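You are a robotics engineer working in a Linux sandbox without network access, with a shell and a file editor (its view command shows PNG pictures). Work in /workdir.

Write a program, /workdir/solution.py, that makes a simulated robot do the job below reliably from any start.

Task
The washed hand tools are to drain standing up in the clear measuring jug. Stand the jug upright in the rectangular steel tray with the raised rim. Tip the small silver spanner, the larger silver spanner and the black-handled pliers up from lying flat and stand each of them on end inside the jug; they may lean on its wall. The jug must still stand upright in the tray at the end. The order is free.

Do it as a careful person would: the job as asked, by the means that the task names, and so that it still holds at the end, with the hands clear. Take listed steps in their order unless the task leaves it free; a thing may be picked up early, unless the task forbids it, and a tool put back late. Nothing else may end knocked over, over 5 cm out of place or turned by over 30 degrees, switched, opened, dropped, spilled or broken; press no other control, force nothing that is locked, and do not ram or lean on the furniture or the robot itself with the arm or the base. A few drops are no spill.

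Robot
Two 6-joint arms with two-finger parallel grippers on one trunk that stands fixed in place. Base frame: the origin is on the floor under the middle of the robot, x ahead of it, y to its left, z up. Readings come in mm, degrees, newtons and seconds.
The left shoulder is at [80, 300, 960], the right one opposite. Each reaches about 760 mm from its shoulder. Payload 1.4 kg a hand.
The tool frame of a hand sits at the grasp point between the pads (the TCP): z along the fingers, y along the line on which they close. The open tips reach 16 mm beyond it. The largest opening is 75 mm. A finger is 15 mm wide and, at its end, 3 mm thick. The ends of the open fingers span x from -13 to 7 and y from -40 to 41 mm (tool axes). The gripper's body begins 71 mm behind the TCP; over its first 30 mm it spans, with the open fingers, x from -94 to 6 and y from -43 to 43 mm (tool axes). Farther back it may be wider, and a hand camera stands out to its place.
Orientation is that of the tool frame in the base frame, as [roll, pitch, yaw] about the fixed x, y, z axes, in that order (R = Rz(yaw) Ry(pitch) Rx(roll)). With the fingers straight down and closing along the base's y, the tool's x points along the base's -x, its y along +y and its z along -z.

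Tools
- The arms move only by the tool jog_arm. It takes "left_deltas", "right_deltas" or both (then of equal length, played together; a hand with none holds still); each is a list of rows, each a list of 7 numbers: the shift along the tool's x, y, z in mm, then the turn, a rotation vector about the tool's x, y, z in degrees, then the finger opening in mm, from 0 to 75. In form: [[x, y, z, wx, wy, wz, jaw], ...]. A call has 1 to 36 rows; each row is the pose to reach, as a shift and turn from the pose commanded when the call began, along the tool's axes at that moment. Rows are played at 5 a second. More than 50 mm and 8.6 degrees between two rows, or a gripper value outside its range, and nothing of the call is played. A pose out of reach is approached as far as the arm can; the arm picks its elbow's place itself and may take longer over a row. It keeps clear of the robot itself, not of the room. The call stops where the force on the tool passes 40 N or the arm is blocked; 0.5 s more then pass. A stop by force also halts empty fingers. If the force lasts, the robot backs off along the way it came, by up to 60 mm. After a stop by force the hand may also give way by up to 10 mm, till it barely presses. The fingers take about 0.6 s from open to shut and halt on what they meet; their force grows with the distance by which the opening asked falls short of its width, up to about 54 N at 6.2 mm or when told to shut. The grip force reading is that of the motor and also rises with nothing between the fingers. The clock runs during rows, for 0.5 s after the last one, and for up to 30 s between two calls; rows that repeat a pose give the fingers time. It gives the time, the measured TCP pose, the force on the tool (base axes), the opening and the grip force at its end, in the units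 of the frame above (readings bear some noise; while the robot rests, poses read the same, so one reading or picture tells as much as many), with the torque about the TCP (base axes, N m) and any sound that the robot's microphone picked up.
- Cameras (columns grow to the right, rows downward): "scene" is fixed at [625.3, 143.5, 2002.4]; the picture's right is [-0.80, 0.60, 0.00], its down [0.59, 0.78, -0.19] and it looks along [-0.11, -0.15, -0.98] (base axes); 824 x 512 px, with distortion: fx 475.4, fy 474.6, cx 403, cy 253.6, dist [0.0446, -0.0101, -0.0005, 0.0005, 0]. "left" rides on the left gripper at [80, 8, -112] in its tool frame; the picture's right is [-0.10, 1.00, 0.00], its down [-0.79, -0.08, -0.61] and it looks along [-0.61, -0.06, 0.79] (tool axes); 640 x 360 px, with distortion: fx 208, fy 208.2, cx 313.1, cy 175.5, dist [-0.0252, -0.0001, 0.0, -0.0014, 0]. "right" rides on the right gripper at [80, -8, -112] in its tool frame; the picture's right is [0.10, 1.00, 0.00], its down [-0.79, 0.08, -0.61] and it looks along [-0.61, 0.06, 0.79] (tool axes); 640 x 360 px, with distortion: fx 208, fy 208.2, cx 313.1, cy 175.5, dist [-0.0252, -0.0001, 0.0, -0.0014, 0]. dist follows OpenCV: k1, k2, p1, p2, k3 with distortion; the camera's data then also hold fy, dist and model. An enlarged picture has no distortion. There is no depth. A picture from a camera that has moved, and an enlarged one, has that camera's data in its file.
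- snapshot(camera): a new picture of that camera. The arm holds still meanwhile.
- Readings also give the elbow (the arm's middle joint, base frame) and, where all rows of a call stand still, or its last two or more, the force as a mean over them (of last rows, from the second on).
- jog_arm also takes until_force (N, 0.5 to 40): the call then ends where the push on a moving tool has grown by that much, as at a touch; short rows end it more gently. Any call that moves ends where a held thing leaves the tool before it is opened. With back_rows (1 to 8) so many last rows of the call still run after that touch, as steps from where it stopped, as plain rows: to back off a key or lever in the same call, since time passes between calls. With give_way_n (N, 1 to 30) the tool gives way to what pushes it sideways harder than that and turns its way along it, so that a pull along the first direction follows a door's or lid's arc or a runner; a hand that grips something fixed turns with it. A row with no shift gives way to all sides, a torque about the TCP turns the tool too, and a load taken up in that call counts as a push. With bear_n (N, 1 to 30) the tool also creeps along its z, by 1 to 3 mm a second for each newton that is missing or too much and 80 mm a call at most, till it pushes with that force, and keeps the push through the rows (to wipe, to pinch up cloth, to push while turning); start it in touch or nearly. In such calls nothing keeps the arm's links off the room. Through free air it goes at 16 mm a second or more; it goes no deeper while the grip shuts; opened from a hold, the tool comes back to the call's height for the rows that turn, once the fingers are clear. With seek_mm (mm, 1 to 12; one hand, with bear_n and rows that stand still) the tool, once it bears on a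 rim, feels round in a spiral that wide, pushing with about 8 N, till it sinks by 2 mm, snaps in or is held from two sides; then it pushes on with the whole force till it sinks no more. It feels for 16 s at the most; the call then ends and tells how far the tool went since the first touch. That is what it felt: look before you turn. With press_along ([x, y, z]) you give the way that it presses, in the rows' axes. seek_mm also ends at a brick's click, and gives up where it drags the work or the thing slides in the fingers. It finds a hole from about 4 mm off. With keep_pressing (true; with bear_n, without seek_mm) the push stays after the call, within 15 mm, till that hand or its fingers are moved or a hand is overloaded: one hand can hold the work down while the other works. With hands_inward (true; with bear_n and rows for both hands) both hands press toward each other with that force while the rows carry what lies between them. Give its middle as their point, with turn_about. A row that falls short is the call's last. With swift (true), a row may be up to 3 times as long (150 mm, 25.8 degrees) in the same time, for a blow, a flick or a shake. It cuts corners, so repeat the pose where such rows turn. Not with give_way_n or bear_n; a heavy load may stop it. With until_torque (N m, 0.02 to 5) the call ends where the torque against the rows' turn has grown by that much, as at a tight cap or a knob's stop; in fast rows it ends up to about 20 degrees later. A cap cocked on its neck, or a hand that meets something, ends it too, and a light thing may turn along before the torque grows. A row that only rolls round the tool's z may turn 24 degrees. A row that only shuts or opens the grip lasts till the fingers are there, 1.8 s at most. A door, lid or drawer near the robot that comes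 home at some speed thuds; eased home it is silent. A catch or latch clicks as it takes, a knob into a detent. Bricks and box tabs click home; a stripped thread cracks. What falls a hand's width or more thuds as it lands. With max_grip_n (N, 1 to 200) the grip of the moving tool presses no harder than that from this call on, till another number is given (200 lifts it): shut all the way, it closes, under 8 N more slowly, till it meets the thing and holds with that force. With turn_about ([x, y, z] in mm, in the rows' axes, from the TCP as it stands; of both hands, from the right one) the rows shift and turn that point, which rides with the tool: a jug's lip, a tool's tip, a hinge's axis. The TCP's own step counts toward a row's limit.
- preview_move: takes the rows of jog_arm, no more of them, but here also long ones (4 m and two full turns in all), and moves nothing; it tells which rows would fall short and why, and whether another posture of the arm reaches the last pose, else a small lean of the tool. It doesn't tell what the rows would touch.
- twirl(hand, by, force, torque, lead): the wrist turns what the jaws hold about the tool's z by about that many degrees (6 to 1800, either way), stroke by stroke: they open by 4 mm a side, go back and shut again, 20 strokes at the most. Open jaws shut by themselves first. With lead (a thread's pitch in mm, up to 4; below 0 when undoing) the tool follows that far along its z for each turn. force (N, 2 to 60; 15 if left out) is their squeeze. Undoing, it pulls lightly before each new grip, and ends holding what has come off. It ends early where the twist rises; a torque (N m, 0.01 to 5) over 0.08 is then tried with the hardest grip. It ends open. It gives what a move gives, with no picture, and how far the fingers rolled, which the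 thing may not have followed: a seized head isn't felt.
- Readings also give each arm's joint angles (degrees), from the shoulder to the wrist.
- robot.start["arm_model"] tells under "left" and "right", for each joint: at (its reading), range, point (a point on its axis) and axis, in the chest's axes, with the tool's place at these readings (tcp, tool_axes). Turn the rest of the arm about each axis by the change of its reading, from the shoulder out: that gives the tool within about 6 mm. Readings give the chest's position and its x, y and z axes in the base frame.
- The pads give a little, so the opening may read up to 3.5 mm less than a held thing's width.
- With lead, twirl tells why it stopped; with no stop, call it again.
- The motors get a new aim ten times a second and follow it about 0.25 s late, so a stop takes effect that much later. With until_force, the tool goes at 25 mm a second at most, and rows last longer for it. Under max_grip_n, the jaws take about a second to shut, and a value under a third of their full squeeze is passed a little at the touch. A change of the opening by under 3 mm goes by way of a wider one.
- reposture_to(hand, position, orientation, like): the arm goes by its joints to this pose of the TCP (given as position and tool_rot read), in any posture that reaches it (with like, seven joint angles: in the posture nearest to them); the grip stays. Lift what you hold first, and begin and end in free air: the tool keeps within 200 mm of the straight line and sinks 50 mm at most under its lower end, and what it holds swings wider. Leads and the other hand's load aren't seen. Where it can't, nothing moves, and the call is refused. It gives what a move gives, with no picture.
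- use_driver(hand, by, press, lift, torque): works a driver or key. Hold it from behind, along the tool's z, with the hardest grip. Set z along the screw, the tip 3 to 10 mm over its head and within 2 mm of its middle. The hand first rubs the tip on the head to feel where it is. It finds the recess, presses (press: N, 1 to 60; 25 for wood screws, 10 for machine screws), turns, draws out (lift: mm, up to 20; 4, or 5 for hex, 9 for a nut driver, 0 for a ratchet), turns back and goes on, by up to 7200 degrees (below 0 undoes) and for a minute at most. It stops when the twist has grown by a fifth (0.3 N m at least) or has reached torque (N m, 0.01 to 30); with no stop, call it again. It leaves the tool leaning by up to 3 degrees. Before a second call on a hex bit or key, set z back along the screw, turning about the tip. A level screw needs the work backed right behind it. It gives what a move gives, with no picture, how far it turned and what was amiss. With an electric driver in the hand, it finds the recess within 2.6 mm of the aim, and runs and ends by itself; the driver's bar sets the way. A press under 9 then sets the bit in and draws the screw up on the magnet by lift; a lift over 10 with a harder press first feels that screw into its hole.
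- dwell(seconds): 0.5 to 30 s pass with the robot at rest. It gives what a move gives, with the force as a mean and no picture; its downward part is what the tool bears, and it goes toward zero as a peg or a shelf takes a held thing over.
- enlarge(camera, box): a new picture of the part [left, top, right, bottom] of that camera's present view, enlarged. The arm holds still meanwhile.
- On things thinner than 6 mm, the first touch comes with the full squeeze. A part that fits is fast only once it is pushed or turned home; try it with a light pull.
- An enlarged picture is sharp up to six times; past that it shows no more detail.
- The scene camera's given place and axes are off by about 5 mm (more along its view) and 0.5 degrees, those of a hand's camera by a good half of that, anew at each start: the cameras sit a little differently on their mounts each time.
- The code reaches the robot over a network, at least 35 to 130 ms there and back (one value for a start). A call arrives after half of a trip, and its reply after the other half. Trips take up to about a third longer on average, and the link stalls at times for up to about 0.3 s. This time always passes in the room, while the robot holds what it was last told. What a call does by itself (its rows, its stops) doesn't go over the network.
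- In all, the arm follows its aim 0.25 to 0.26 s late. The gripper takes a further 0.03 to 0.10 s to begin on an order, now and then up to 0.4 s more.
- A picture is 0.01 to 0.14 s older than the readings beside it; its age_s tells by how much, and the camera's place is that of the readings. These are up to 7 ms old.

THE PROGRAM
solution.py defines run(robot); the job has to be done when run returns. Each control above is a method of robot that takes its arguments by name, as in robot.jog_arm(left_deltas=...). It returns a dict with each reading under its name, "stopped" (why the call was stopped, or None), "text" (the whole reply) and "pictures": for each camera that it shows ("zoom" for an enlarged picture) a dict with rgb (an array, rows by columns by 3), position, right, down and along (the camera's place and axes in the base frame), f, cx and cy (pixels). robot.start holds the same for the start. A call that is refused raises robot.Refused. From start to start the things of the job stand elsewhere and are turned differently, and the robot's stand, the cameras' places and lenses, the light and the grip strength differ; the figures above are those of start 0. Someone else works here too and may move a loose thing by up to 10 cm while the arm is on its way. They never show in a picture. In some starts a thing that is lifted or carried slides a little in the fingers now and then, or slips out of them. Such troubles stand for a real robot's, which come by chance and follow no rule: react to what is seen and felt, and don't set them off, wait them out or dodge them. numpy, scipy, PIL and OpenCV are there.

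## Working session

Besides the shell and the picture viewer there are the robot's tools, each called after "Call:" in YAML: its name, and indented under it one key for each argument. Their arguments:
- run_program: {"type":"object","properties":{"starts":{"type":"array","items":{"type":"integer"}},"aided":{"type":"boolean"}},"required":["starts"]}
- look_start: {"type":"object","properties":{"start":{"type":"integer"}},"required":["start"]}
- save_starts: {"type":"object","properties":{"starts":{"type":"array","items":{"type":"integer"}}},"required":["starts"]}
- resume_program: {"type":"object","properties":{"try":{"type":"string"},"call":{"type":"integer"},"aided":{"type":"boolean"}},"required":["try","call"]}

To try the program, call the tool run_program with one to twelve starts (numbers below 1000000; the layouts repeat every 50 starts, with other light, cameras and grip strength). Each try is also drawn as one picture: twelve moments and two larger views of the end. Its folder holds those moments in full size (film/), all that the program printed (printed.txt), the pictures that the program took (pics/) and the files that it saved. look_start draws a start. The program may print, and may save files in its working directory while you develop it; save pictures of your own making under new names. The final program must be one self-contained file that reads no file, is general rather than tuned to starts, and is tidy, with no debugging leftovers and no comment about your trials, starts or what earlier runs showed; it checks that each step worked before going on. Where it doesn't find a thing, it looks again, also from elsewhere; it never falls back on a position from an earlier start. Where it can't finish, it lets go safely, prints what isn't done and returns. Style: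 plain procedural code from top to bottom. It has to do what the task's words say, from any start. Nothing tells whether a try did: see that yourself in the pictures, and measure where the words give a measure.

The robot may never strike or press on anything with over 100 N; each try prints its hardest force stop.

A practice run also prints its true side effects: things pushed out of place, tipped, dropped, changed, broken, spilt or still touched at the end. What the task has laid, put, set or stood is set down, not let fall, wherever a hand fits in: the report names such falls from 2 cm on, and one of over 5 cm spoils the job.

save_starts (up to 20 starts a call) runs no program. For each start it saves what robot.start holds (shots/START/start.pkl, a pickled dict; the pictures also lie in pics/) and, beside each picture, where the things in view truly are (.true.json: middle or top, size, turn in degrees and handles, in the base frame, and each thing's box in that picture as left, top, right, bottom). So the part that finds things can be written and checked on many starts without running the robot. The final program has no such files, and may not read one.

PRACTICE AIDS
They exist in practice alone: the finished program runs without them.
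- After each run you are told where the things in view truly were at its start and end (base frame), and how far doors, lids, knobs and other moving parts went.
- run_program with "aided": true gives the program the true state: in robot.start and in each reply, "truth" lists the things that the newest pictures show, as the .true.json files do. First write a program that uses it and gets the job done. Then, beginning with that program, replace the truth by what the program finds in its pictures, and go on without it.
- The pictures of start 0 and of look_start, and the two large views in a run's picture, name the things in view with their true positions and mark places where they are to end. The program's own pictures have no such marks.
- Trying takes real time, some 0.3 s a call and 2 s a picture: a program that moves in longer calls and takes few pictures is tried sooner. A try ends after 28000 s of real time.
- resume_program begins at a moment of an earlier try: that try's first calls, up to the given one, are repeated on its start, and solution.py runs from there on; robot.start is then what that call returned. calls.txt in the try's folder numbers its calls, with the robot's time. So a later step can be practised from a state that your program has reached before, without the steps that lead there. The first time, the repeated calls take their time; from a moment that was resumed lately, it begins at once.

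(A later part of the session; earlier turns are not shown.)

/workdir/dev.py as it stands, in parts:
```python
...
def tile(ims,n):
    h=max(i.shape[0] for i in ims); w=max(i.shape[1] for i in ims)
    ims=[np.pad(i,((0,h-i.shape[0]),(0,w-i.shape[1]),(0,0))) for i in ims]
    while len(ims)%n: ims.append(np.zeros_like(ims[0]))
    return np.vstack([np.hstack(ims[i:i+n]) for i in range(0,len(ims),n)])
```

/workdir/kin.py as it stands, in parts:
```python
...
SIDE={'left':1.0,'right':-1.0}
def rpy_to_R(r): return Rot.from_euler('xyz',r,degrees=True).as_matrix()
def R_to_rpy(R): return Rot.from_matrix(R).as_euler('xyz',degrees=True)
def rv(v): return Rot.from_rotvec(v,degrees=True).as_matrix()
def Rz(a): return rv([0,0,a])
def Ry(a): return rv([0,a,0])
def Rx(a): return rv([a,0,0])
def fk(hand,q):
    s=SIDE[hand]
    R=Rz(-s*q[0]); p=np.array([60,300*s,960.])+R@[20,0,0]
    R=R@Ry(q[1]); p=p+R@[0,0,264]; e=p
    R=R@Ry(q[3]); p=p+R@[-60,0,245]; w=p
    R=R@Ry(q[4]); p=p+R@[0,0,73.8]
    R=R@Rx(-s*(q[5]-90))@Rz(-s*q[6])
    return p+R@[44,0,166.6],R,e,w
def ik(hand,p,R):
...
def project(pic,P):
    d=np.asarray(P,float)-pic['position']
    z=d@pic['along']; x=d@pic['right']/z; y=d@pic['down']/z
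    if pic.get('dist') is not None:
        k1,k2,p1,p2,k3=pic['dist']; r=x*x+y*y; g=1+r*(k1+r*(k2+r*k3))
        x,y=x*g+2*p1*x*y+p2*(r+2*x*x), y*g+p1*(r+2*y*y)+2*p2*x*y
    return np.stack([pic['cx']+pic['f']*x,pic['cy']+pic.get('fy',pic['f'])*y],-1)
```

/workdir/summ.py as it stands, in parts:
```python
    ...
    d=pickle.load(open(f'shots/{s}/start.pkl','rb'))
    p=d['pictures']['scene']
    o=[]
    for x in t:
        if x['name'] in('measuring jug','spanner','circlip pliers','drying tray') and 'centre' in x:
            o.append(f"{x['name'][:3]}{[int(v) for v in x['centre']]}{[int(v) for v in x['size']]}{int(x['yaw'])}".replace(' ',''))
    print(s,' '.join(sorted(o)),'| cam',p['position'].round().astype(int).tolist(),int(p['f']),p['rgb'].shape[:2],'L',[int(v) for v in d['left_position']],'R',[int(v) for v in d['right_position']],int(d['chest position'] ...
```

View /workdir/pics/a.png

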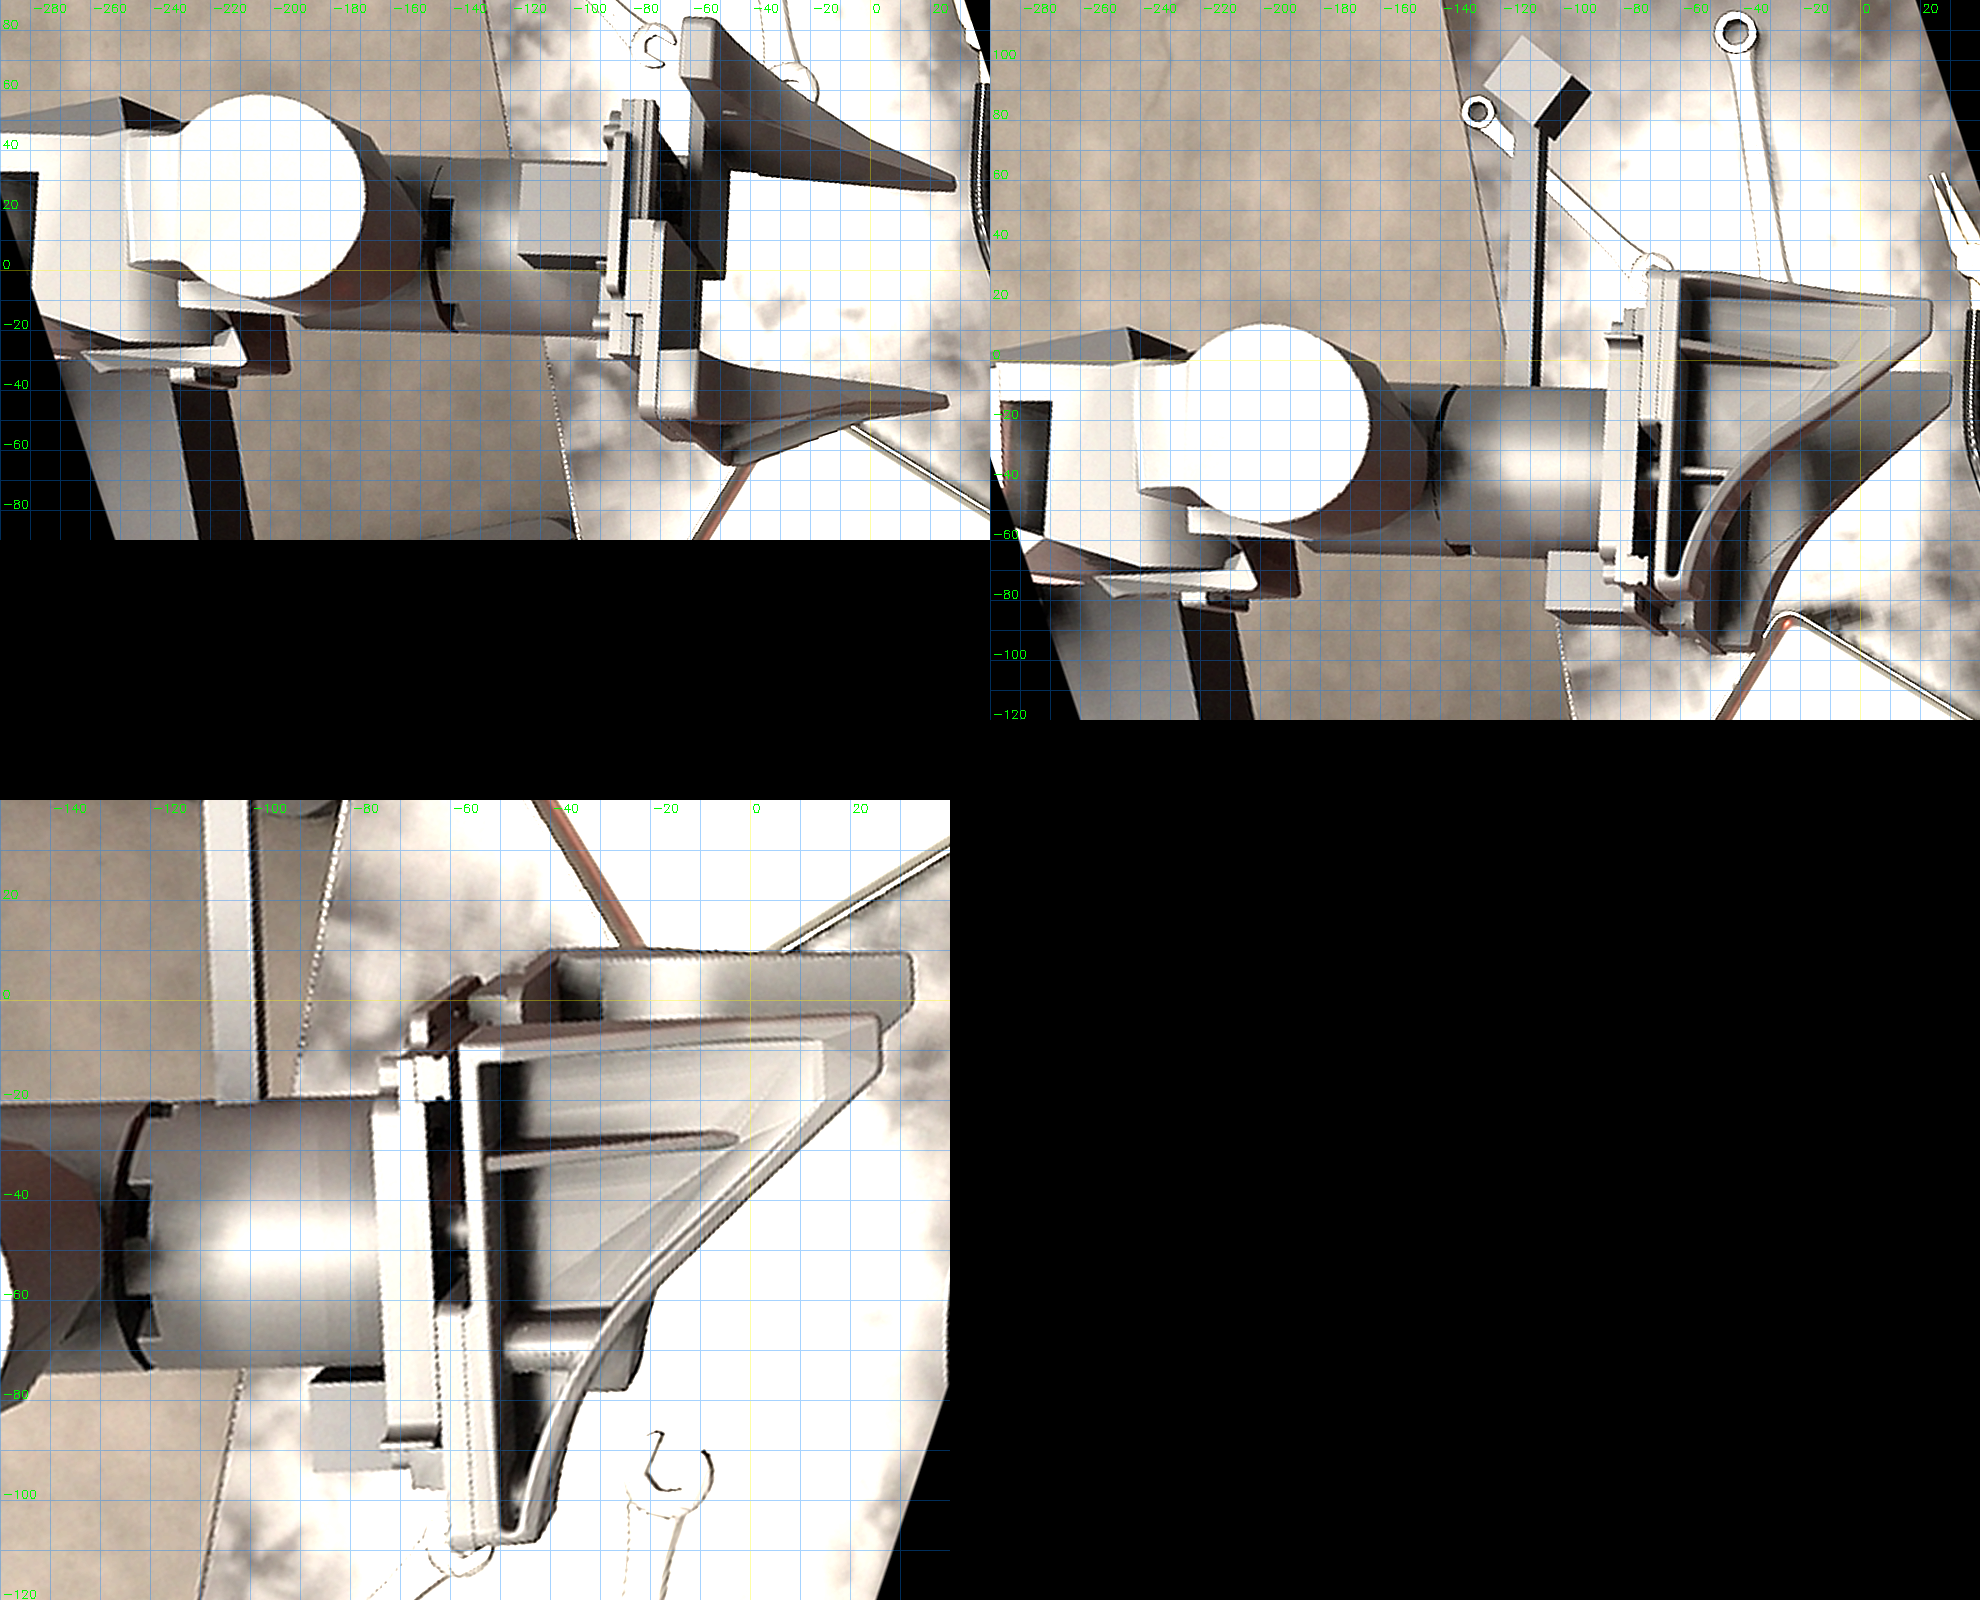

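```bash
cd /workdir; cat > mv.py <<'E'
import numpy as np
from kin import *
np.set_printoptions(precision=1,suppress=True,linewidth=200)
LO=np.array([-148,-88,0,2,-88,2,-118.]); HI=np.array([173,118,0,175,88,178,118.])
cmd={}; jaw={'left':75,'right':75}; last={}
def meas(r,h): return np.array(r[h+'_position']),rpy_to_R(r[h+'_tool_rot'])
def ok(h,p,R,m=3):
    q=ik(h,p,R)
    if q is None: return False
    i=[0,1,3,4,5,6]
    return bool(np.all(q[i]>LO[i]+m) and np.all(q[i]<HI[i]-m) and q[3]>25)
def show(r,h,tag=''):
    p,R=cmd[h]; pm,Rm=meas(r,h)
    print(tag,h[0],'t',r['clock'],r['stopped'] or '','pos',pm,'err',pm-p,Rot.from_matrix(Rm@R.T).as_rotvec(degrees=True),'F',r[h+'_force'],'w',r[h+'_grip_width'],r[h+'_gripper_force'],[v for k,v in r.items() if 'reach' in k or 'sound' in k or 'hear' in k] or '')
def play(robot,h,poses,j=None,**k):
    if j is not None: jaw[h]=j
    for i in range(0,len(poses),36):
        p0,R0=cmd[h]
        rows=[[*(R0.T@(p-p0)),*Rot.from_matrix(R0.T@R).as_rotvec(degrees=True),jaw[h]] for p,R in poses[i:i+36]]
        r=robot.jog_arm(**{h+'_deltas':[[float(v) for v in w] for w in rows]},**k)
        cmd[h]=poses[i:i+36][-1]
        if r['stopped']: cmd[h]=meas(r,h); break
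    return r
def line(robot,h,p,R=None,step=30,turn=7,j=None,hold=0,**k):
    p0,R0=cmd[h]; p=np.array(p,float); R=R0 if R is None else R
    w=Rot.from_matrix(R0.T@R).as_rotvec(degrees=True)
    n=int(max(np.linalg.norm(p-p0)/step,np.linalg.norm(w)/turn))+1
    return play(robot,h,[(p0+(p-p0)*t,R0@rv(w*t)) for t in list(np.arange(1,n+1)/n)+[1]*hold],j,**k)
def swing(robot,h,p,R,step=35,turn=7,j=None):
    q0=ik(h,*cmd[h]); q1=ik(h,np.array(p,float),R)
    for n in range(2,200):
        P=[fk(h,q0+(q1-q0)*t)[:2] for t in np.arange(n+1)/n]
        if all(np.linalg.norm(a[0]-b[0])<step and Rot.from_matrix(a[1].T@b[1]).magnitude()<np.radians(turn) for a,b in zip(P,P[1:])): break
    return play(robot,h,P[1:],j)
PARK=[-70,-15,0,95,70,90,0]
def start(robot):
    up=[[10*i,0,-30*i,0,0,0,75] for i in range(1,5)]
    if robot.start['left_position'][2]<1000: robot.jog_arm(left_deltas=up,right_deltas=up)
    for h in SIDE:
        p,R,_,_=fk(h,PARK)
        r=robot.reposture_to(hand=h,position=p.tolist(),orientation=R_to_rpy(R).tolist()); cmd[h]=(p,R)
    return r
def zoom(robot,sc,P,mm):
    c=project(sc,P); w=mm/2*sc['f']/((np.array(P)-sc['position'])@sc['along']); h=w*512/824
    c=np.clip(c,[w,h],[824-w,512-h]) if w<412 else np.array([412,256])
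    w=min(w,412);h=min(h,256)
    return robot.enlarge(camera='scene',box=[int(c[0]-w),int(c[1]-h),int(c[0]+w),int(c[1]+h)])['pictures']['zoom']
def things(r):
    o={}
    for x in r['truth']:
        n={'measuring jug':'jug','circlip pliers':'pliers','drying tray':'tray','oil jug':'foot'}.get(x['name'])
        if x['name']=='spanner': n='small' if x['size'][0]<160 else 'large'
        if n=='tray' and 'centre' not in x: continue
        if n: o[n]=x
    return o
E
cat > solution.py <<'E'
import pickle, sys
sys.path.insert(0,'/workdir')
from mv import *
def run(robot):
    start(robot)
    r=robot.snapshot(camera='scene'); sc=r['pictures']['scene']; T=things(r); T={**things(robot.start),**T}
    out={'scene':sc,'truth':T,'views':[]}
    out['tiles']=[zoom(robot,sc,[560,y,900],820) for y in (-400,-130,130,400)]
    for k in T:
        if k!='foot': out[k]=zoom(robot,sc,T[k]['centre'],330 if k!='tray' else 480)
    tray=np.array(T['tray']['centre']) if 'tray' in T else np.array([600,0,909.])
    for h in SIDE:
        s=SIDE[h]
        rel=tray[:2]-[60,300*s]; az=np.degrees(np.arctan2(rel[1],rel[0]))
        specs=[(az,330,1100,10,0,0),(az,400,1080,15,0,50*s),(az,450,1080,25,0,-60*s),(az,380,1100,50,0,0),(az+15*s,420,1100,10,30,-90),(az-10*s,500,1100,30,-20,80),(az,470,1120,60,0,0)]
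        if h=='left': specs+=[(0,420,975,0,15,-90),(10,460,960,0,-15,90),(0,450,960,30,0,0)]
        for a,rad,z,pitch,side,roll in specs:
            R=Rz(a)@Ry(180-pitch)@Rx(side)@Rz(roll); p=np.array([60,300*s,z])+Rz(a)@[rad,0,0]
            if not ok(h,p,R): print('skip',h,a,rad,z,pitch,side,roll,ik(h,p,R)); continue
            r=swing(robot,h,p,R); show(r,h)
            pic=robot.snapshot(camera=h)['pictures'][h]
            out['views'].append(dict(hand=h,pic=pic,cmd=(p,R),meas=meas(r,h),q=r[h+'_joint angles']))
        if h=='left': line(robot,h,cmd[h][0]+[-60,0,100])
        swing(robot,h,*fk(h,PARK)[:2])
    pickle.dump(out,open('data.pkl','wb'))
E
```

```text
(no output)
```

Call:
run_program:
  starts: [0,2,9]
  aided: true

```text
start 0: the program ran to its end; ended at 39 s after 30 calls; force stops 0; side effects: none; picture: runs/006_start0/film.png
truly, at the start (base frame, mm): measuring jug middle [609.0, -238.0, 972.0], turned 36.0 degrees; drying tray top [538.0, 25.0, 901.0], turned -180.0 degrees; spanner middle [431.0, 343.0, 903.0], turned -52.0 degrees; oil jug top [597.0, -247.0, 904.0], turned 36.0 degrees; spanner middle [514.0, 446.0, 904.0], turned -92.0 degrees; circlip pliers middle [604.0, 220.0, 905.0], turned -144.0 degrees; spanners drawer middle [560.0, -300.0, 740.0], slid to 0.0 (shut 0.0, open 400.0); pliers handle middle [602.0, 255.0, 906.0], turned to -0.0 degrees (shut 0.0, open 14.0); drying tray middle [538.0, 25.0, 909.0], turned -180.0 degrees; bearings drawer middle [560.0, -300.0, 624.0], slid to 0.0 (shut 0.0, open 400.0); steel tongs middle [516.0, -636.0, 908.0], turned -90.0 degrees
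truly, at the end (base frame, mm): measuring jug middle [609.0, -238.0, 972.0], turned 36.0 degrees; drying tray top [538.0, 25.0, 901.0], turned -180.0 degrees; spanner middle [431.0, 343.0, 903.0], turned -52.0 degrees; oil jug top [597.0, -247.0, 904.0], turned 36.0 degrees; spanner middle [514.0, 446.0, 904.0], turned -92.0 degrees; circlip pliers middle [604.0, 220.0, 905.0], turned -144.0 degrees; steel tongs middle [516.0, -636.0, 908.0], turned -90.0 degrees; inspection cover middle [500.0, 760.0, 904.0], turned -90.0 degrees
truly, parts that move: spanners drawer slides from 0 (shut) to 400 (open) mm: 0 at the start, 0 to 0 on the way, 0 at the end; pliers handle turns from 0 (shut) to 14 (open) degrees: -0 at the start, -0 to -0 on the way, -0 at the end; bearings drawer slides from 0 (shut) to 400 (open) mm: 0 at the start, 0 to 0 on the way, 0 at the end; bolted input shaft turns from 0 (shut) to 360 (open) degrees: 0 at the start, 0 to 0 on the way, 0 at the end
skip left -29.91241233854409 330 1100 10 0 0 [ 29.9  22.8   0.   46.9 100.3  90.   -0. ]
skip left -29.91241233854409 400 1080 15 0 50.0 [ 34.9  29.6   0.   43.1  92.3  91.3 -45.2]
 l t 11.2  pos [ 449.9   77.9 1083. ] err [-0.2  2.3  3. ] [ 0.1 -0.5 -0.1] F [-1.9, 2.5, -1.1] w 75.0 0.0 
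 l t 14.2  pos [ 390.3  111.2 1099. ] err [ 0.9  0.7 -1. ] [0.1 0.4 0.2] F [3.3, -1.5, 4.1] w 75.0 0.0 
skip left -14.91241233854409 420 1100 10 30 -90 None
skip left -39.91241233854409 500 1100 30 -20 80 None
 l t 15.7  pos [ 466.5   66.2 1116.5] err [-0.9  0.6 -3.5] [0.2 0.5 0.1] F [-4.7, 4.1, -4.8] w 75.0 0.1 
skip left 0 420 975 0 15 -90 [-11.5  37.9   0.   59.1  86.1  75.3  78.1]
skip left 10 460 960 0 -15 90 [  0.5  51.3   0.   39.1  92.4 104.7 -79.1]
 l t 18.4  pos [510.1 296.8 964.1] err [ 0.1 -3.2  4.1] [-0.  -0.5 -0.3] F [-3.0, -0.6, 0.1] w 75.0 0.1 
skip right 34.2124234039996 330 1100 10 0 0 [ 34.2  22.8   0.   46.9 100.3  90.   -0. ]
skip right 34.2124234039996 400 1080 15 0 -50.0 [ 39.2  29.6   0.   43.1  92.3  91.3 -45.2]
 r t 28.8  pos [ 432.2  -51.7 1082. ] err [ 0.1 -4.7  2. ] [ 0.1 -0.5 -0.1] F [3.8, 2.1, 3.1] w 75.1 0.1 
 r t 31.6  pos [ 375.9  -85.6 1098.2] err [ 1.7  0.7 -1.8] [ 0.1  0.4 -0. ] F [3.1, 2.0, 4.2] w 75.1 0.2 
skip right 19.2124234039996 420 1100 10 30 -90 None
skip right 44.2124234039996 500 1100 30 -20 80 None
 r t 32.9  pos [ 445.9  -36.4 1118.8] err [-2.8 -0.7 -1.2] [-0.1  0.8  0.1] F [-6.0, -3.4, -4.2] w 75.1 0.0

start 2: the program ran to its end; ended at 38 s after 30 calls; force stops 0; side effects: none; picture: runs/006_start2/film.png
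truly, at the start (base frame, mm): measuring jug middle [477.0, -470.0, 972.0], turned -61.0 degrees; drying tray top [536.0, -76.0, 901.0], turned -130.0 degrees; spanner middle [439.0, 290.0, 903.0], turned -41.0 degrees; oil jug top [470.0, -457.0, 904.0], turned -61.0 degrees; spanner middle [530.0, 250.0, 904.0], turned -90.0 degrees; circlip pliers middle [631.0, 347.0, 905.0], turned 71.0 degrees; steel tongs middle [516.0, -736.0, 908.0], turned -90.0 degrees; spanners drawer middle [560.0, -400.0, 740.0], slid to 0.0 (shut 0.0, open 400.0); pliers handle middle [654.0, 320.0, 906.0], turned to -0.0 degrees (shut 0.0, open 14.0); bearings drawer middle [560.0, -400.0, 624.0], slid to 0.0 (shut 0.0, open 400.0); inspection cover middle [500.0, 660.0, 904.0], turned -90.0 degrees; steel parts dish middle [730.0, -580.0, 921.0], turned -90.0 degrees; heater dial middle [605.0, -868.0, 936.0], turned to 0.0 degrees (shut 0.0, open 90.0); drying tray middle [536.0, -76.0, 909.0], turned -130.0 degrees
truly, at the end (base frame, mm): measuring jug middle [477.0, -470.0, 972.0], turned -61.0 degrees; drying tray top [536.0, -76.0, 901.0], turned -130.0 degrees; spanner middle [439.0, 290.0, 903.0], turned -41.0 degrees; oil jug top [470.0, -457.0, 904.0], turned -61.0 degrees; spanner middle [530.0, 250.0, 904.0], turned -90.0 degrees; circlip pliers middle [631.0, 347.0, 905.0], turned 71.0 degrees; inspection cover middle [500.0, 660.0, 904.0], turned -90.0 degrees; steel tongs middle [516.0, -736.0, 908.0], turned -90.0 degrees
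truly, parts that move: spanners drawer slides from 0 (shut) to 400 (open) mm: 0 at the start, 0 to 0 on the way, 0 at the end; pliers handle turns from 0 (shut) to 14 (open) degrees: -0 at the start, -0 to -0 on the way, -0 at the end; bearings drawer slides from 0 (shut) to 400 (open) mm: 0 at the start, 0 to 0 on the way, 0 at the end; heater dial turns from 0 (shut) to 90 (open) degrees: 0 at the start, 0 to 0 on the way, 0 at the end; bolted input shaft turns from 0 (shut) to 360 (open) degrees: 0 at the start, 0 to 0 on the way, 0 at the end
skip left -38.305770868106826 330 1100 10 0 0 [ 38.3  22.8   0.   46.9 100.3  90.   -0. ]
skip left -38.305770868106826 400 1080 15 0 50.0 [ 43.3  29.6   0.   43.1  92.3  91.3 -45.2]
 l t 10.8  pos [ 411.8   22.6 1083.9] err [-1.3  1.5  3.9] [-0.  -0.2 -0.1] F [-5.0, 4.2, -4.6] w 74.9 0.1 
 l t 13.5  pos [ 359.    64.1 1098.7] err [ 0.8 -0.4 -1.3] [-0.   0.7  0.3] F [4.9, -3.4, 4.6] w 74.9 0.1 
skip left -23.305770868106826 420 1100 10 30 -90 None
skip left -48.305770868106826 500 1100 30 -20 80 None
 l t 14.8  pos [ 425.1   10.2 1117.4] err [-3.7  1.5 -2.6] [0.  0.5 0.1] F [-0.7, 1.1, 0.5] w 74.9 0.1 
skip left 0 420 975 0 15 -90 [-11.5  37.9   0.   59.1  86.1  75.3  78.1]
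skip left 10 460 960 0 -15 90 [  0.5  51.3   0.   39.1  92.4 104.7 -79.1]
 l t 17.7  pos [509.4 299.2 960.2] err [-0.6 -0.8  0.2] [ 0.2 -0.3 -0.2] F [-5.1, -0.5, -1.4] w 74.9 0.0 
skip right 25.20112364547507 330 1100 10 0 0 [ 25.2  22.8   0.   46.9 100.3  90.    0. ]
skip right 25.20112364547507 400 1080 15 0 -50.0 [ 30.2  29.6   0.   43.1  92.3  91.3 -45.2]
 r t 27.9  pos [ 465.9 -107.5 1083.9] err [-1.3  0.9  3.9] [-0.  -0.4  0.3] F [-9.6, -3.6, -7.5] w 75.1 0.1 
 r t 30.8  pos [ 404.7 -138.1 1097.5] err [ 0.9  0.1 -2.5] [-0.   0.7 -0.4] F [-0.8, 0.6, -2.0] w 75.1 0.1 
skip right 10.201123645475072 420 1100 10 30 -90 None
skip right 35.20112364547507 500 1100 30 -20 80 None
 r t 32.3  pos [ 481.4 -100.4 1118. ] err [-3.9 -0.5 -2. ] [-0.1  0.7 -0.3] F [-5.9, -3.9, -5.5] w 75.1 0.1

start 9: the program ran to its end; ended at 35 s after 30 calls; force stops 0; side effects: none; picture: runs/006_start9/film.png
truly, at the start (base frame, mm): measuring jug middle [543.0, -331.0, 972.0], turned -68.0 degrees; drying tray top [652.0, 22.0, 901.0], turned 110.0 degrees; spanner middle [573.0, 326.0, 903.0], turned 91.0 degrees; oil jug top [538.0, -317.0, 904.0], turned -68.0 degrees; spanner middle [630.0, 350.0, 904.0], turned -90.0 degrees; circlip pliers middle [704.0, 311.0, 905.0], turned -85.0 degrees; pliers handle middle [672.0, 327.0, 906.0], turned to -0.0 degrees (shut 0.0, open 14.0); drying tray middle [652.0, 22.0, 909.0], turned 110.0 degrees; spanners drawer middle [660.0, -300.0, 740.0], slid to 0.0 (shut 0.0, open 400.0); bearings drawer middle [660.0, -300.0, 624.0], slid to 0.0 (shut 0.0, open 400.0)
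truly, at the end (base frame, mm): measuring jug middle [543.0, -331.0, 972.0], turned -68.0 degrees; drying tray top [652.0, 22.0, 901.0], turned 110.0 degrees; spanner middle [573.0, 326.0, 903.0], turned 91.0 degrees; oil jug top [538.0, -317.0, 904.0], turned -68.0 degrees; spanner middle [630.0, 350.0, 904.0], turned -90.0 degrees; circlip pliers middle [704.0, 311.0, 905.0], turned -85.0 degrees
truly, parts that move: pliers handle turns from 0 (shut) to 14 (open) degrees: -0 at the start, -0 to -0 on the way, -0 at the end; spanners drawer slides from 0 (shut) to 400 (open) mm: 0 at the start, 0 to 0 on the way, 0 at the end; bearings drawer slides from 0 (shut) to 400 (open) mm: 0 at the start, 0 to 0 on the way, 0 at the end; bolted input shaft turns from 0 (shut) to 360 (open) degrees: 0 at the start, 0 to 0 on the way, 0 at the end
skip left -25.15449623103449 330 1100 10 0 0 [ 25.2  22.8   0.   46.9 100.3  90.    0. ]
skip left -25.15449623103449 400 1080 15 0 50.0 [ 30.2  29.6   0.   43.1  92.3  91.3 -45.2]
 l t 10.1  pos [ 468.1  109.4 1082.3] err [0.8 0.7 2.3] [ 0.  -0.5  0. ] F [-10.0, 3.0, -8.7] w 75.1 0.1 
 l t 12.8  pos [ 403.8  138.1 1098.7] err [-0.2 -0.4 -1.3] [-0.3  0.6  0.2] F [3.8, -1.7, 4.1] w 75.1 0.0 
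skip left -10.15449623103449 420 1100 10 30 -90 None
skip left -35.154496231034486 500 1100 30 -20 80 None
 l t 14.0  pos [ 482.9  102.6 1116.6] err [-2.5  2.4 -3.4] [0.1 0.6 0.1] F [-6.3, 2.9, -4.4] w 75.1 0.0 
skip left 0 420 975 0 15 -90 [-11.5  37.9   0.   59.1  86.1  75.3  78.1]
skip left 10 460 960 0 -15 90 [  0.5  51.3   0.   39.1  92.4 104.7 -79.1]
 l t 16.2  pos [509.3 299.4 965. ] err [-0.7 -0.6  5. ] [ 0.3 -0.7 -0.2] F [1.2, -0.5, 0.0] w 75.1 0.0 
skip right 28.5426058612195 330 1100 10 0 0 [ 28.5  22.8   0.   46.9 100.3  90.   -0. ]
skip right 28.5426058612195 400 1080 15 0 -50.0 [ 33.6  29.6   0.   43.1  92.3  91.3 -45.2]
 r t 25.9  pos [ 454.6  -84.8 1082.3] err [-0.7  0.2  2.3] [ 0.1 -0.3  0.2] F [-4.8, -1.6, -3.7] w 75.1 0.1 
 r t 28.6  pos [ 394.8 -117.1 1098.4] err [ 1.   1.3 -1.6] [ 0.1  0.5 -0.3] F [3.5, 0.8, 1.6] w 75.1 0.1 
skip right 13.5426058612195 420 1100 10 30 -90 None
skip right 38.5426058612195 500 1100 30 -20 80 None
 r t 29.8  pos [ 470.6  -75.  1120.3] err [-2.3  0.4  0.3] [ 0.   0.4 -0.1] F [1.8, 2.5, 2.6] w 75.1 0.1
```

```bash
cd /workdir; python3 - <<'E'
from dev import *
o=[]
for s in (0,2,9):
    d=pickle.load(open(f'runs/006_start{s}/data.pkl','rb'))
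    for i in (0,1,3): o.append(d['views'][i]['pic']['rgb'][::-1,::-1,::-1])
cv2.imwrite('pics/a.png',tile(o,3))
E
```

```text
(no output)
```

View /workdir/pics/a.png

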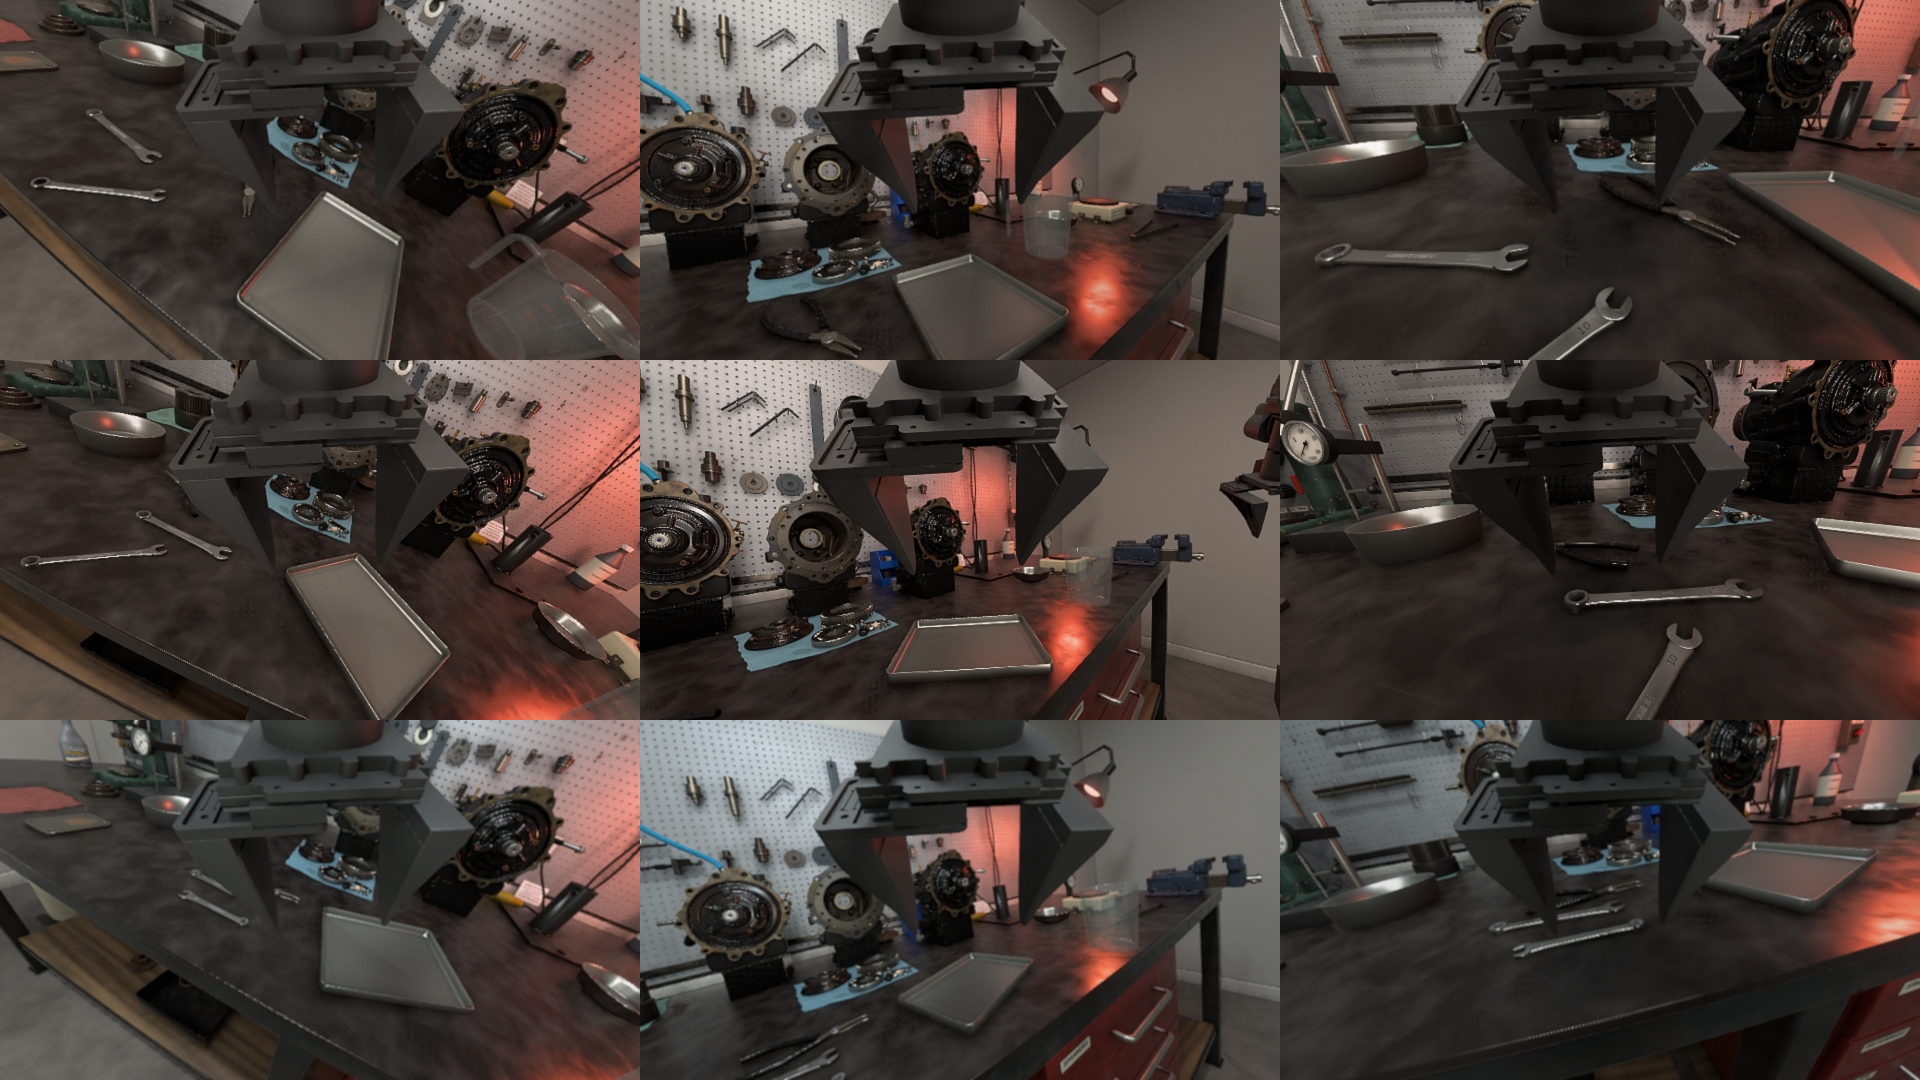

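```bash
cd /workdir; cat > models.py <<'E'
import numpy as np
def arc(c,r,a0=0,a1=360,z=0):
    a=np.radians(np.linspace(a0,a1,max(6,int(abs(a1-a0)/6))))
    return np.c_[c[0]+r*np.cos(a),c[1]+r*np.sin(a),np.full(len(a),float(z))]
def path(xy,z): return np.c_[np.array(xy,float),np.full(len(xy),float(z))]
def rrect(a,b,r,z):
    p=np.vstack([arc((sx*(a-r),sy*(b-r)),r,90*i,90*i+90,z) for i,(sx,sy) in enumerate([(1,1),(-1,1),(-1,-1),(1,-1)])])
    return np.vstack([p,p[:1]])
def spanner(ring,ro,ri,head,rh,gap,w,z):
    x=[ring+ro*.85,ring+ro+8,head-rh-20,head-rh-8,head-rh*.78]; 
    c=[arc((ring,0),ro,38,322,z+1),arc((ring,0),ri,0,360,z+3)]
    c+=[path(np.c_[x,s*np.array(w)],z) for s in(1,-1)]
    a=np.degrees(np.arcsin(gap/rh)); u=np.array([np.cos(.26),np.sin(.26)]); v=np.array([-u[1],u[0]])
    c+=[arc((head,0),rh,15+a,140,z),arc((head,0),rh,15-a,-140,z)]
    c+=[path([[head,0]+s*gap*v-1*u,[head,0]+s*gap*v+rh*.85*u],z+1) for s in(1,-1)]
    return c
SMALL=spanner(-62.3,8.2,5.7,61,11.5,5.1,[5.2,4.5,5.4,6.3,7.4],3.5)
LARGE=spanner(-76.2,10.8,7.3,75,15,6.6,[6.9,6.1,7.2,8.3,9.7],4.5)
TRAY=[rrect(120,90,13,17)]
def sample(curves,step):
    P=[];T=[]
    for c in curves:
        s=np.r_[0,np.cumsum(np.linalg.norm(np.diff(c,axis=0),axis=1))]
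        n=max(1,int(round(s[-1]/step))); t=(np.arange(n)+.5)*s[-1]/n
        f=lambda t:np.stack([np.interp(t,s,c[:,k]) for k in range(3)],1)
        d=f(t+.4)-f(t-.4); P.append(f(t)); T.append(d/np.linalg.norm(d,axis=1,keepdims=True))
    return np.vstack(P),np.vstack(T)
E
python3 - <<'E'
from dev import *
from models import *
o=[]
for s in (0,2,9):
    d=pickle.load(open(f'runs/006_start{s}/data.pkl','rb')); T=d['truth']
    for i in (0,3,4):
        pic=d['views'][i]['pic']; im=np.clip(pic['rgb'][...,::-1]*1.6,0,255).astype(np.uint8).copy()
        for k,M in (('tray',TRAY),('small',SMALL),('large',LARGE)):
            P,_=sample(M,3); P=P@Rz(T[k]['yaw']).T+[*T[k]['centre'][:2],900]
            P=P[(P-pic['position'])@pic['along']>30]
            for u in project(pic,P):
                if abs(u).max()<2000: cv2.circle(im,(int(u[0]),int(u[1])),1,(0,255,0),-1)
        o.append(im[::-1,::-1])
cv2.imwrite('pics/a.png',tile(o,3))
E
```

```text
(no output)
```

View /workdir/pics/a.png

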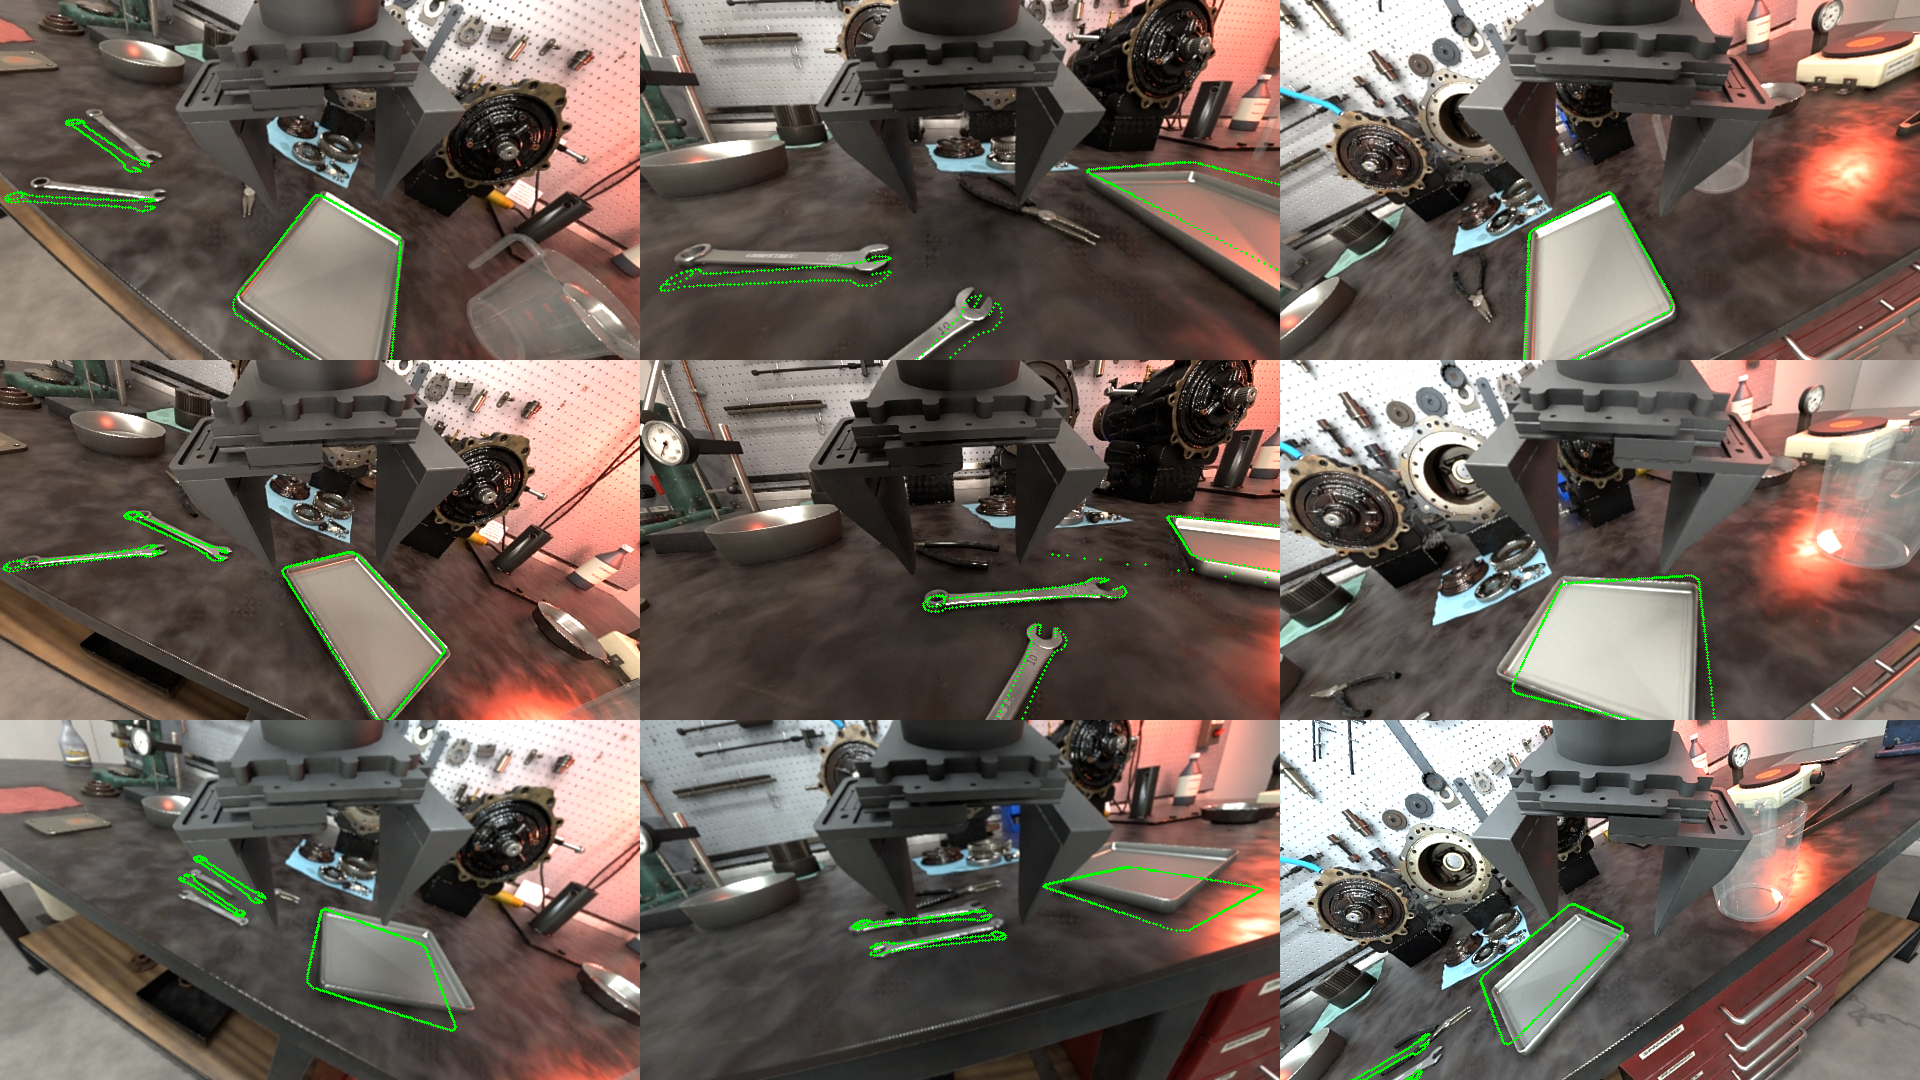

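```bash
cd /workdir; cat > fit1.py <<'E'
from dev import *
from models import *
from scipy.optimize import least_squares, minimize
from scipy.ndimage import map_coordinates
def field(rgb,sig,spread=0,k=None):
    g=np.log(rgb.astype(np.float32).mean(2)+12); g=cv2.GaussianBlur(g,(0,0),sig)
    gx=cv2.Sobel(g,cv2.CV_32F,1,0)/8; gy=cv2.Sobel(g,cv2.CV_32F,0,1)/8
    m=gx*gx+gy*gy; k=k or (3*np.median(np.sqrt(m)))**2
    F=np.dstack([gx*gx-gy*gy,2*gx*gy])/(m+k)[...,None]
    return cv2.GaussianBlur(F,(0,0),spread) if spread else F
def moved(pic,tcp,x):
    R=rv(x[3:]); c=dict(pic); c['position']=tcp+x[:3]+R@(pic['position']-tcp)
    for k in('right','down','along'): c[k]=R@pic[k]
    return c
def score(F,pic,P,T):
    u=project(pic,P); t=project(pic,P+.5*T)-u; t/=np.linalg.norm(t,axis=1,keepdims=True)+1e-9
    ok=((P-pic['position'])@pic['along']>30)&(np.abs((P-pic['position'])@pic['right'])<2*(P-pic['position'])@pic['along'])
    f=[map_coordinates(F[...,k],u.T[::-1],order=1) for k in(0,1)]
    return (-(f[0]*(t[:,0]**2-t[:,1]**2)+f[1]*2*t[:,0]*t[:,1])*ok).mean()
if __name__=='__main__':
  res={}; o=[]
  rng=np.random.default_rng(0)
  for s in (0,2,9):
    d=pickle.load(open(f'runs/006_start{s}/data.pkl','rb')); TT=d['truth']
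    P=[];T=[]
    for k,M in (('tray',TRAY),('small',SMALL),('large',LARGE)):
        p,t=sample(M,5); R=Rz(TT[k]['yaw']); P.append(p@R.T+[*TT[k]['centre'][:2],900]); T.append(t@R.T)
    P=np.vstack(P);T=np.vstack(T)
    for v in d['views']:
        pic=v['pic']; tcp=v['meas'][0]; sg=np.array([6,6,6,3,3,3.])
        F=field(pic['rgb'],1,4)
        X=rng.normal(size=(1500,6))*sg; sc=np.array([score(F,moved(pic,tcp,x),P,T) for x in X])
        best=[]
        Fs=[F,field(pic['rgb'],1,1.5),field(pic['rgb'],1,0)]
        for x in X[np.argsort(-sc)[:3]]:
            for G in Fs:
                r=minimize(lambda y:-score(G,moved(pic,tcp,y*sg),P,T)+.0005*y@y,x/sg,method='Powell',options=dict(xtol=.02,ftol=1e-3)); x=r.x*sg
            best.append((r.fun,x))
        f,x=min(best,key=lambda b:b[0]); v['x']=x
        print(s,v['hand'],np.array(v['q']),'d',x[:3],'rot',x[3:],'tool',v['meas'][1].T@x[3:],round(-f,2))
E
time python3 fit1.py
```

```text
0 left [24.3 28.   0.  48.2 78.5 87.8 54.6] d [-2.   2.3  1.7] rot [-1.3  2.3  2.5] tool [-0.7  1.6 -3.3] 0.78
0 left [29.7 -8.1  0.  96.5 42.  89.9  0.1] d [-5.5  4.2 -4.1] rot [-1.4  2.3  1.7] tool [ 0.2  1.3 -2.9] 0.36
0 left [29.9  3.9  0.  87.8 28.9 90.   0.1] d [-11.5   1.7  -6.2] rot [-1.   2.   1.5] tool [-0.3  1.2 -2.4] 0.18
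0 left [ 0.4 20.8  0.  86.  42.6 90.1  0.1] d [-6.3  0.4  5.6] rot [-3.7  4.5  1.5] tool [ 2.4  4.4 -3.2] 0.46
0 right [28.3 27.4  0.  49.3 77.9 87.7 54.6] d [ 1.1  3.9 -1.1] rot [-1.1 -1.6  1. ] tool [-0.1 -1.4 -1.7] 0.42
0 right [34.  -7.9  0.  96.6 41.6 89.7  0.1] d [4.5 1.8 0.9] rot [-0.4 -1.7  1. ] tool [ 0.1 -1.2 -1.6] 0.68
0 right [34.2  3.7  0.  87.3 29.7 89.7  0.2] d [2.8 4.3 1.5] rot [-0.9 -1.9  0.8] tool [ 0.2 -1.  -1.9] 0.46
2 left [32.8 28.1  0.  47.7 79.  87.7 54.9] d [ 0.3 -1.5 -1.3] rot [1.1 0.4 1.9] tool [-1.5 -0.7 -1.5] 0.81
2 left [38.1 -8.   0.  96.4 42.  89.8  0.4] d [-3.1 -5.   0.6] rot [0.9 1.  2.7] tool [-2.2  1.3 -1.7] 0.4
2 left [38.4  3.2  0.  88.4 28.9 90.1  0.4] d [12.4  7.6 -4.9] rot [-2.3  0.3 -1.6] tool [ 2.4 -1.2 -0.9] 0.18
2 left [ 0.2 21.   0.  86.6 42.2 90.1 -0.2] d [-5.3  4.3  1.6] rot [-2.5  1.2  2.3] tool [ 1.   1.2 -3.2] 0.41
2 right [19.9 28.4  0.  47.4 79.  87.7 54.8] d [ -5.2   1.  -11.6] rot [-5.3 -1.7  5. ] tool [ 2.1 -2.1 -6.9] 0.43
2 right [25.1 -7.9  0.  96.5 42.  90.   0.4] d [-5.1 -9.1 -9.8] rot [-5.5 -2.3  3.2] tool [ 1.5  0.3 -6.6] 0.62
2 right [25.4  3.4  0.  87.7 29.5 90.3  0.5] d [-5.1  2.8 -5.8] rot [-7.2 -1.6  1. ] tool [ 2.8  1.6 -6.7] 0.46
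9 left [19.6 28.2  0.  48.  78.3 87.9 54.9] d [ 0.8  5.1 -4.5] rot [ 5.8  2.  -4.4] tool [-4.7  0.3  5.9] 0.67
9 left [25.1 -8.2  0.  96.7 41.9 89.9  0.6] d [ 2.8 -1.   1.1] rot [2.6 3.8 3.5] tool [-3.2  4.5 -1.7] 0.32
9 left [25.   3.4  0.  88.1 29.  89.9  0.1] d [ 7.8  5.6 -8.3] rot [ 7.1  0.4 -1.7] tool [-1.7  3.3  6.2] 0.29
9 left [ 0.2 20.5  0.  86.3 42.5 90.1 -0.2] d [-10.3   3.4   2.1] rot [ 4.4  1.7 -4.2] tool [-1.7  1.7  5.9] 0.55
9 right [23.1 28.4  0.  47.8 78.7 87.6 54.9] d [-3.6  3.9 16.7] rot [ 1.2 -2.1 -1.3] tool [-1.8 -1.7  1.2] 0.54
9 right [28.6 -8.   0.  96.5 41.8 90.1  0.5] d [-2.  -3.9 21. ] rot [ 2.3 -1.2 -0.4] tool [-0.7 -2.2  1.4] 0.7
9 right [28.7  3.7  0.  87.3 29.4 90.2  0.3] d [-16.2  -6.8  10.1] rot [ 2.7 -2.7 -0.1] tool [-0.5 -3.7  1. ] 0.54
real	0m11.099s
user	0m11.174s
sys	0m0.100s
```

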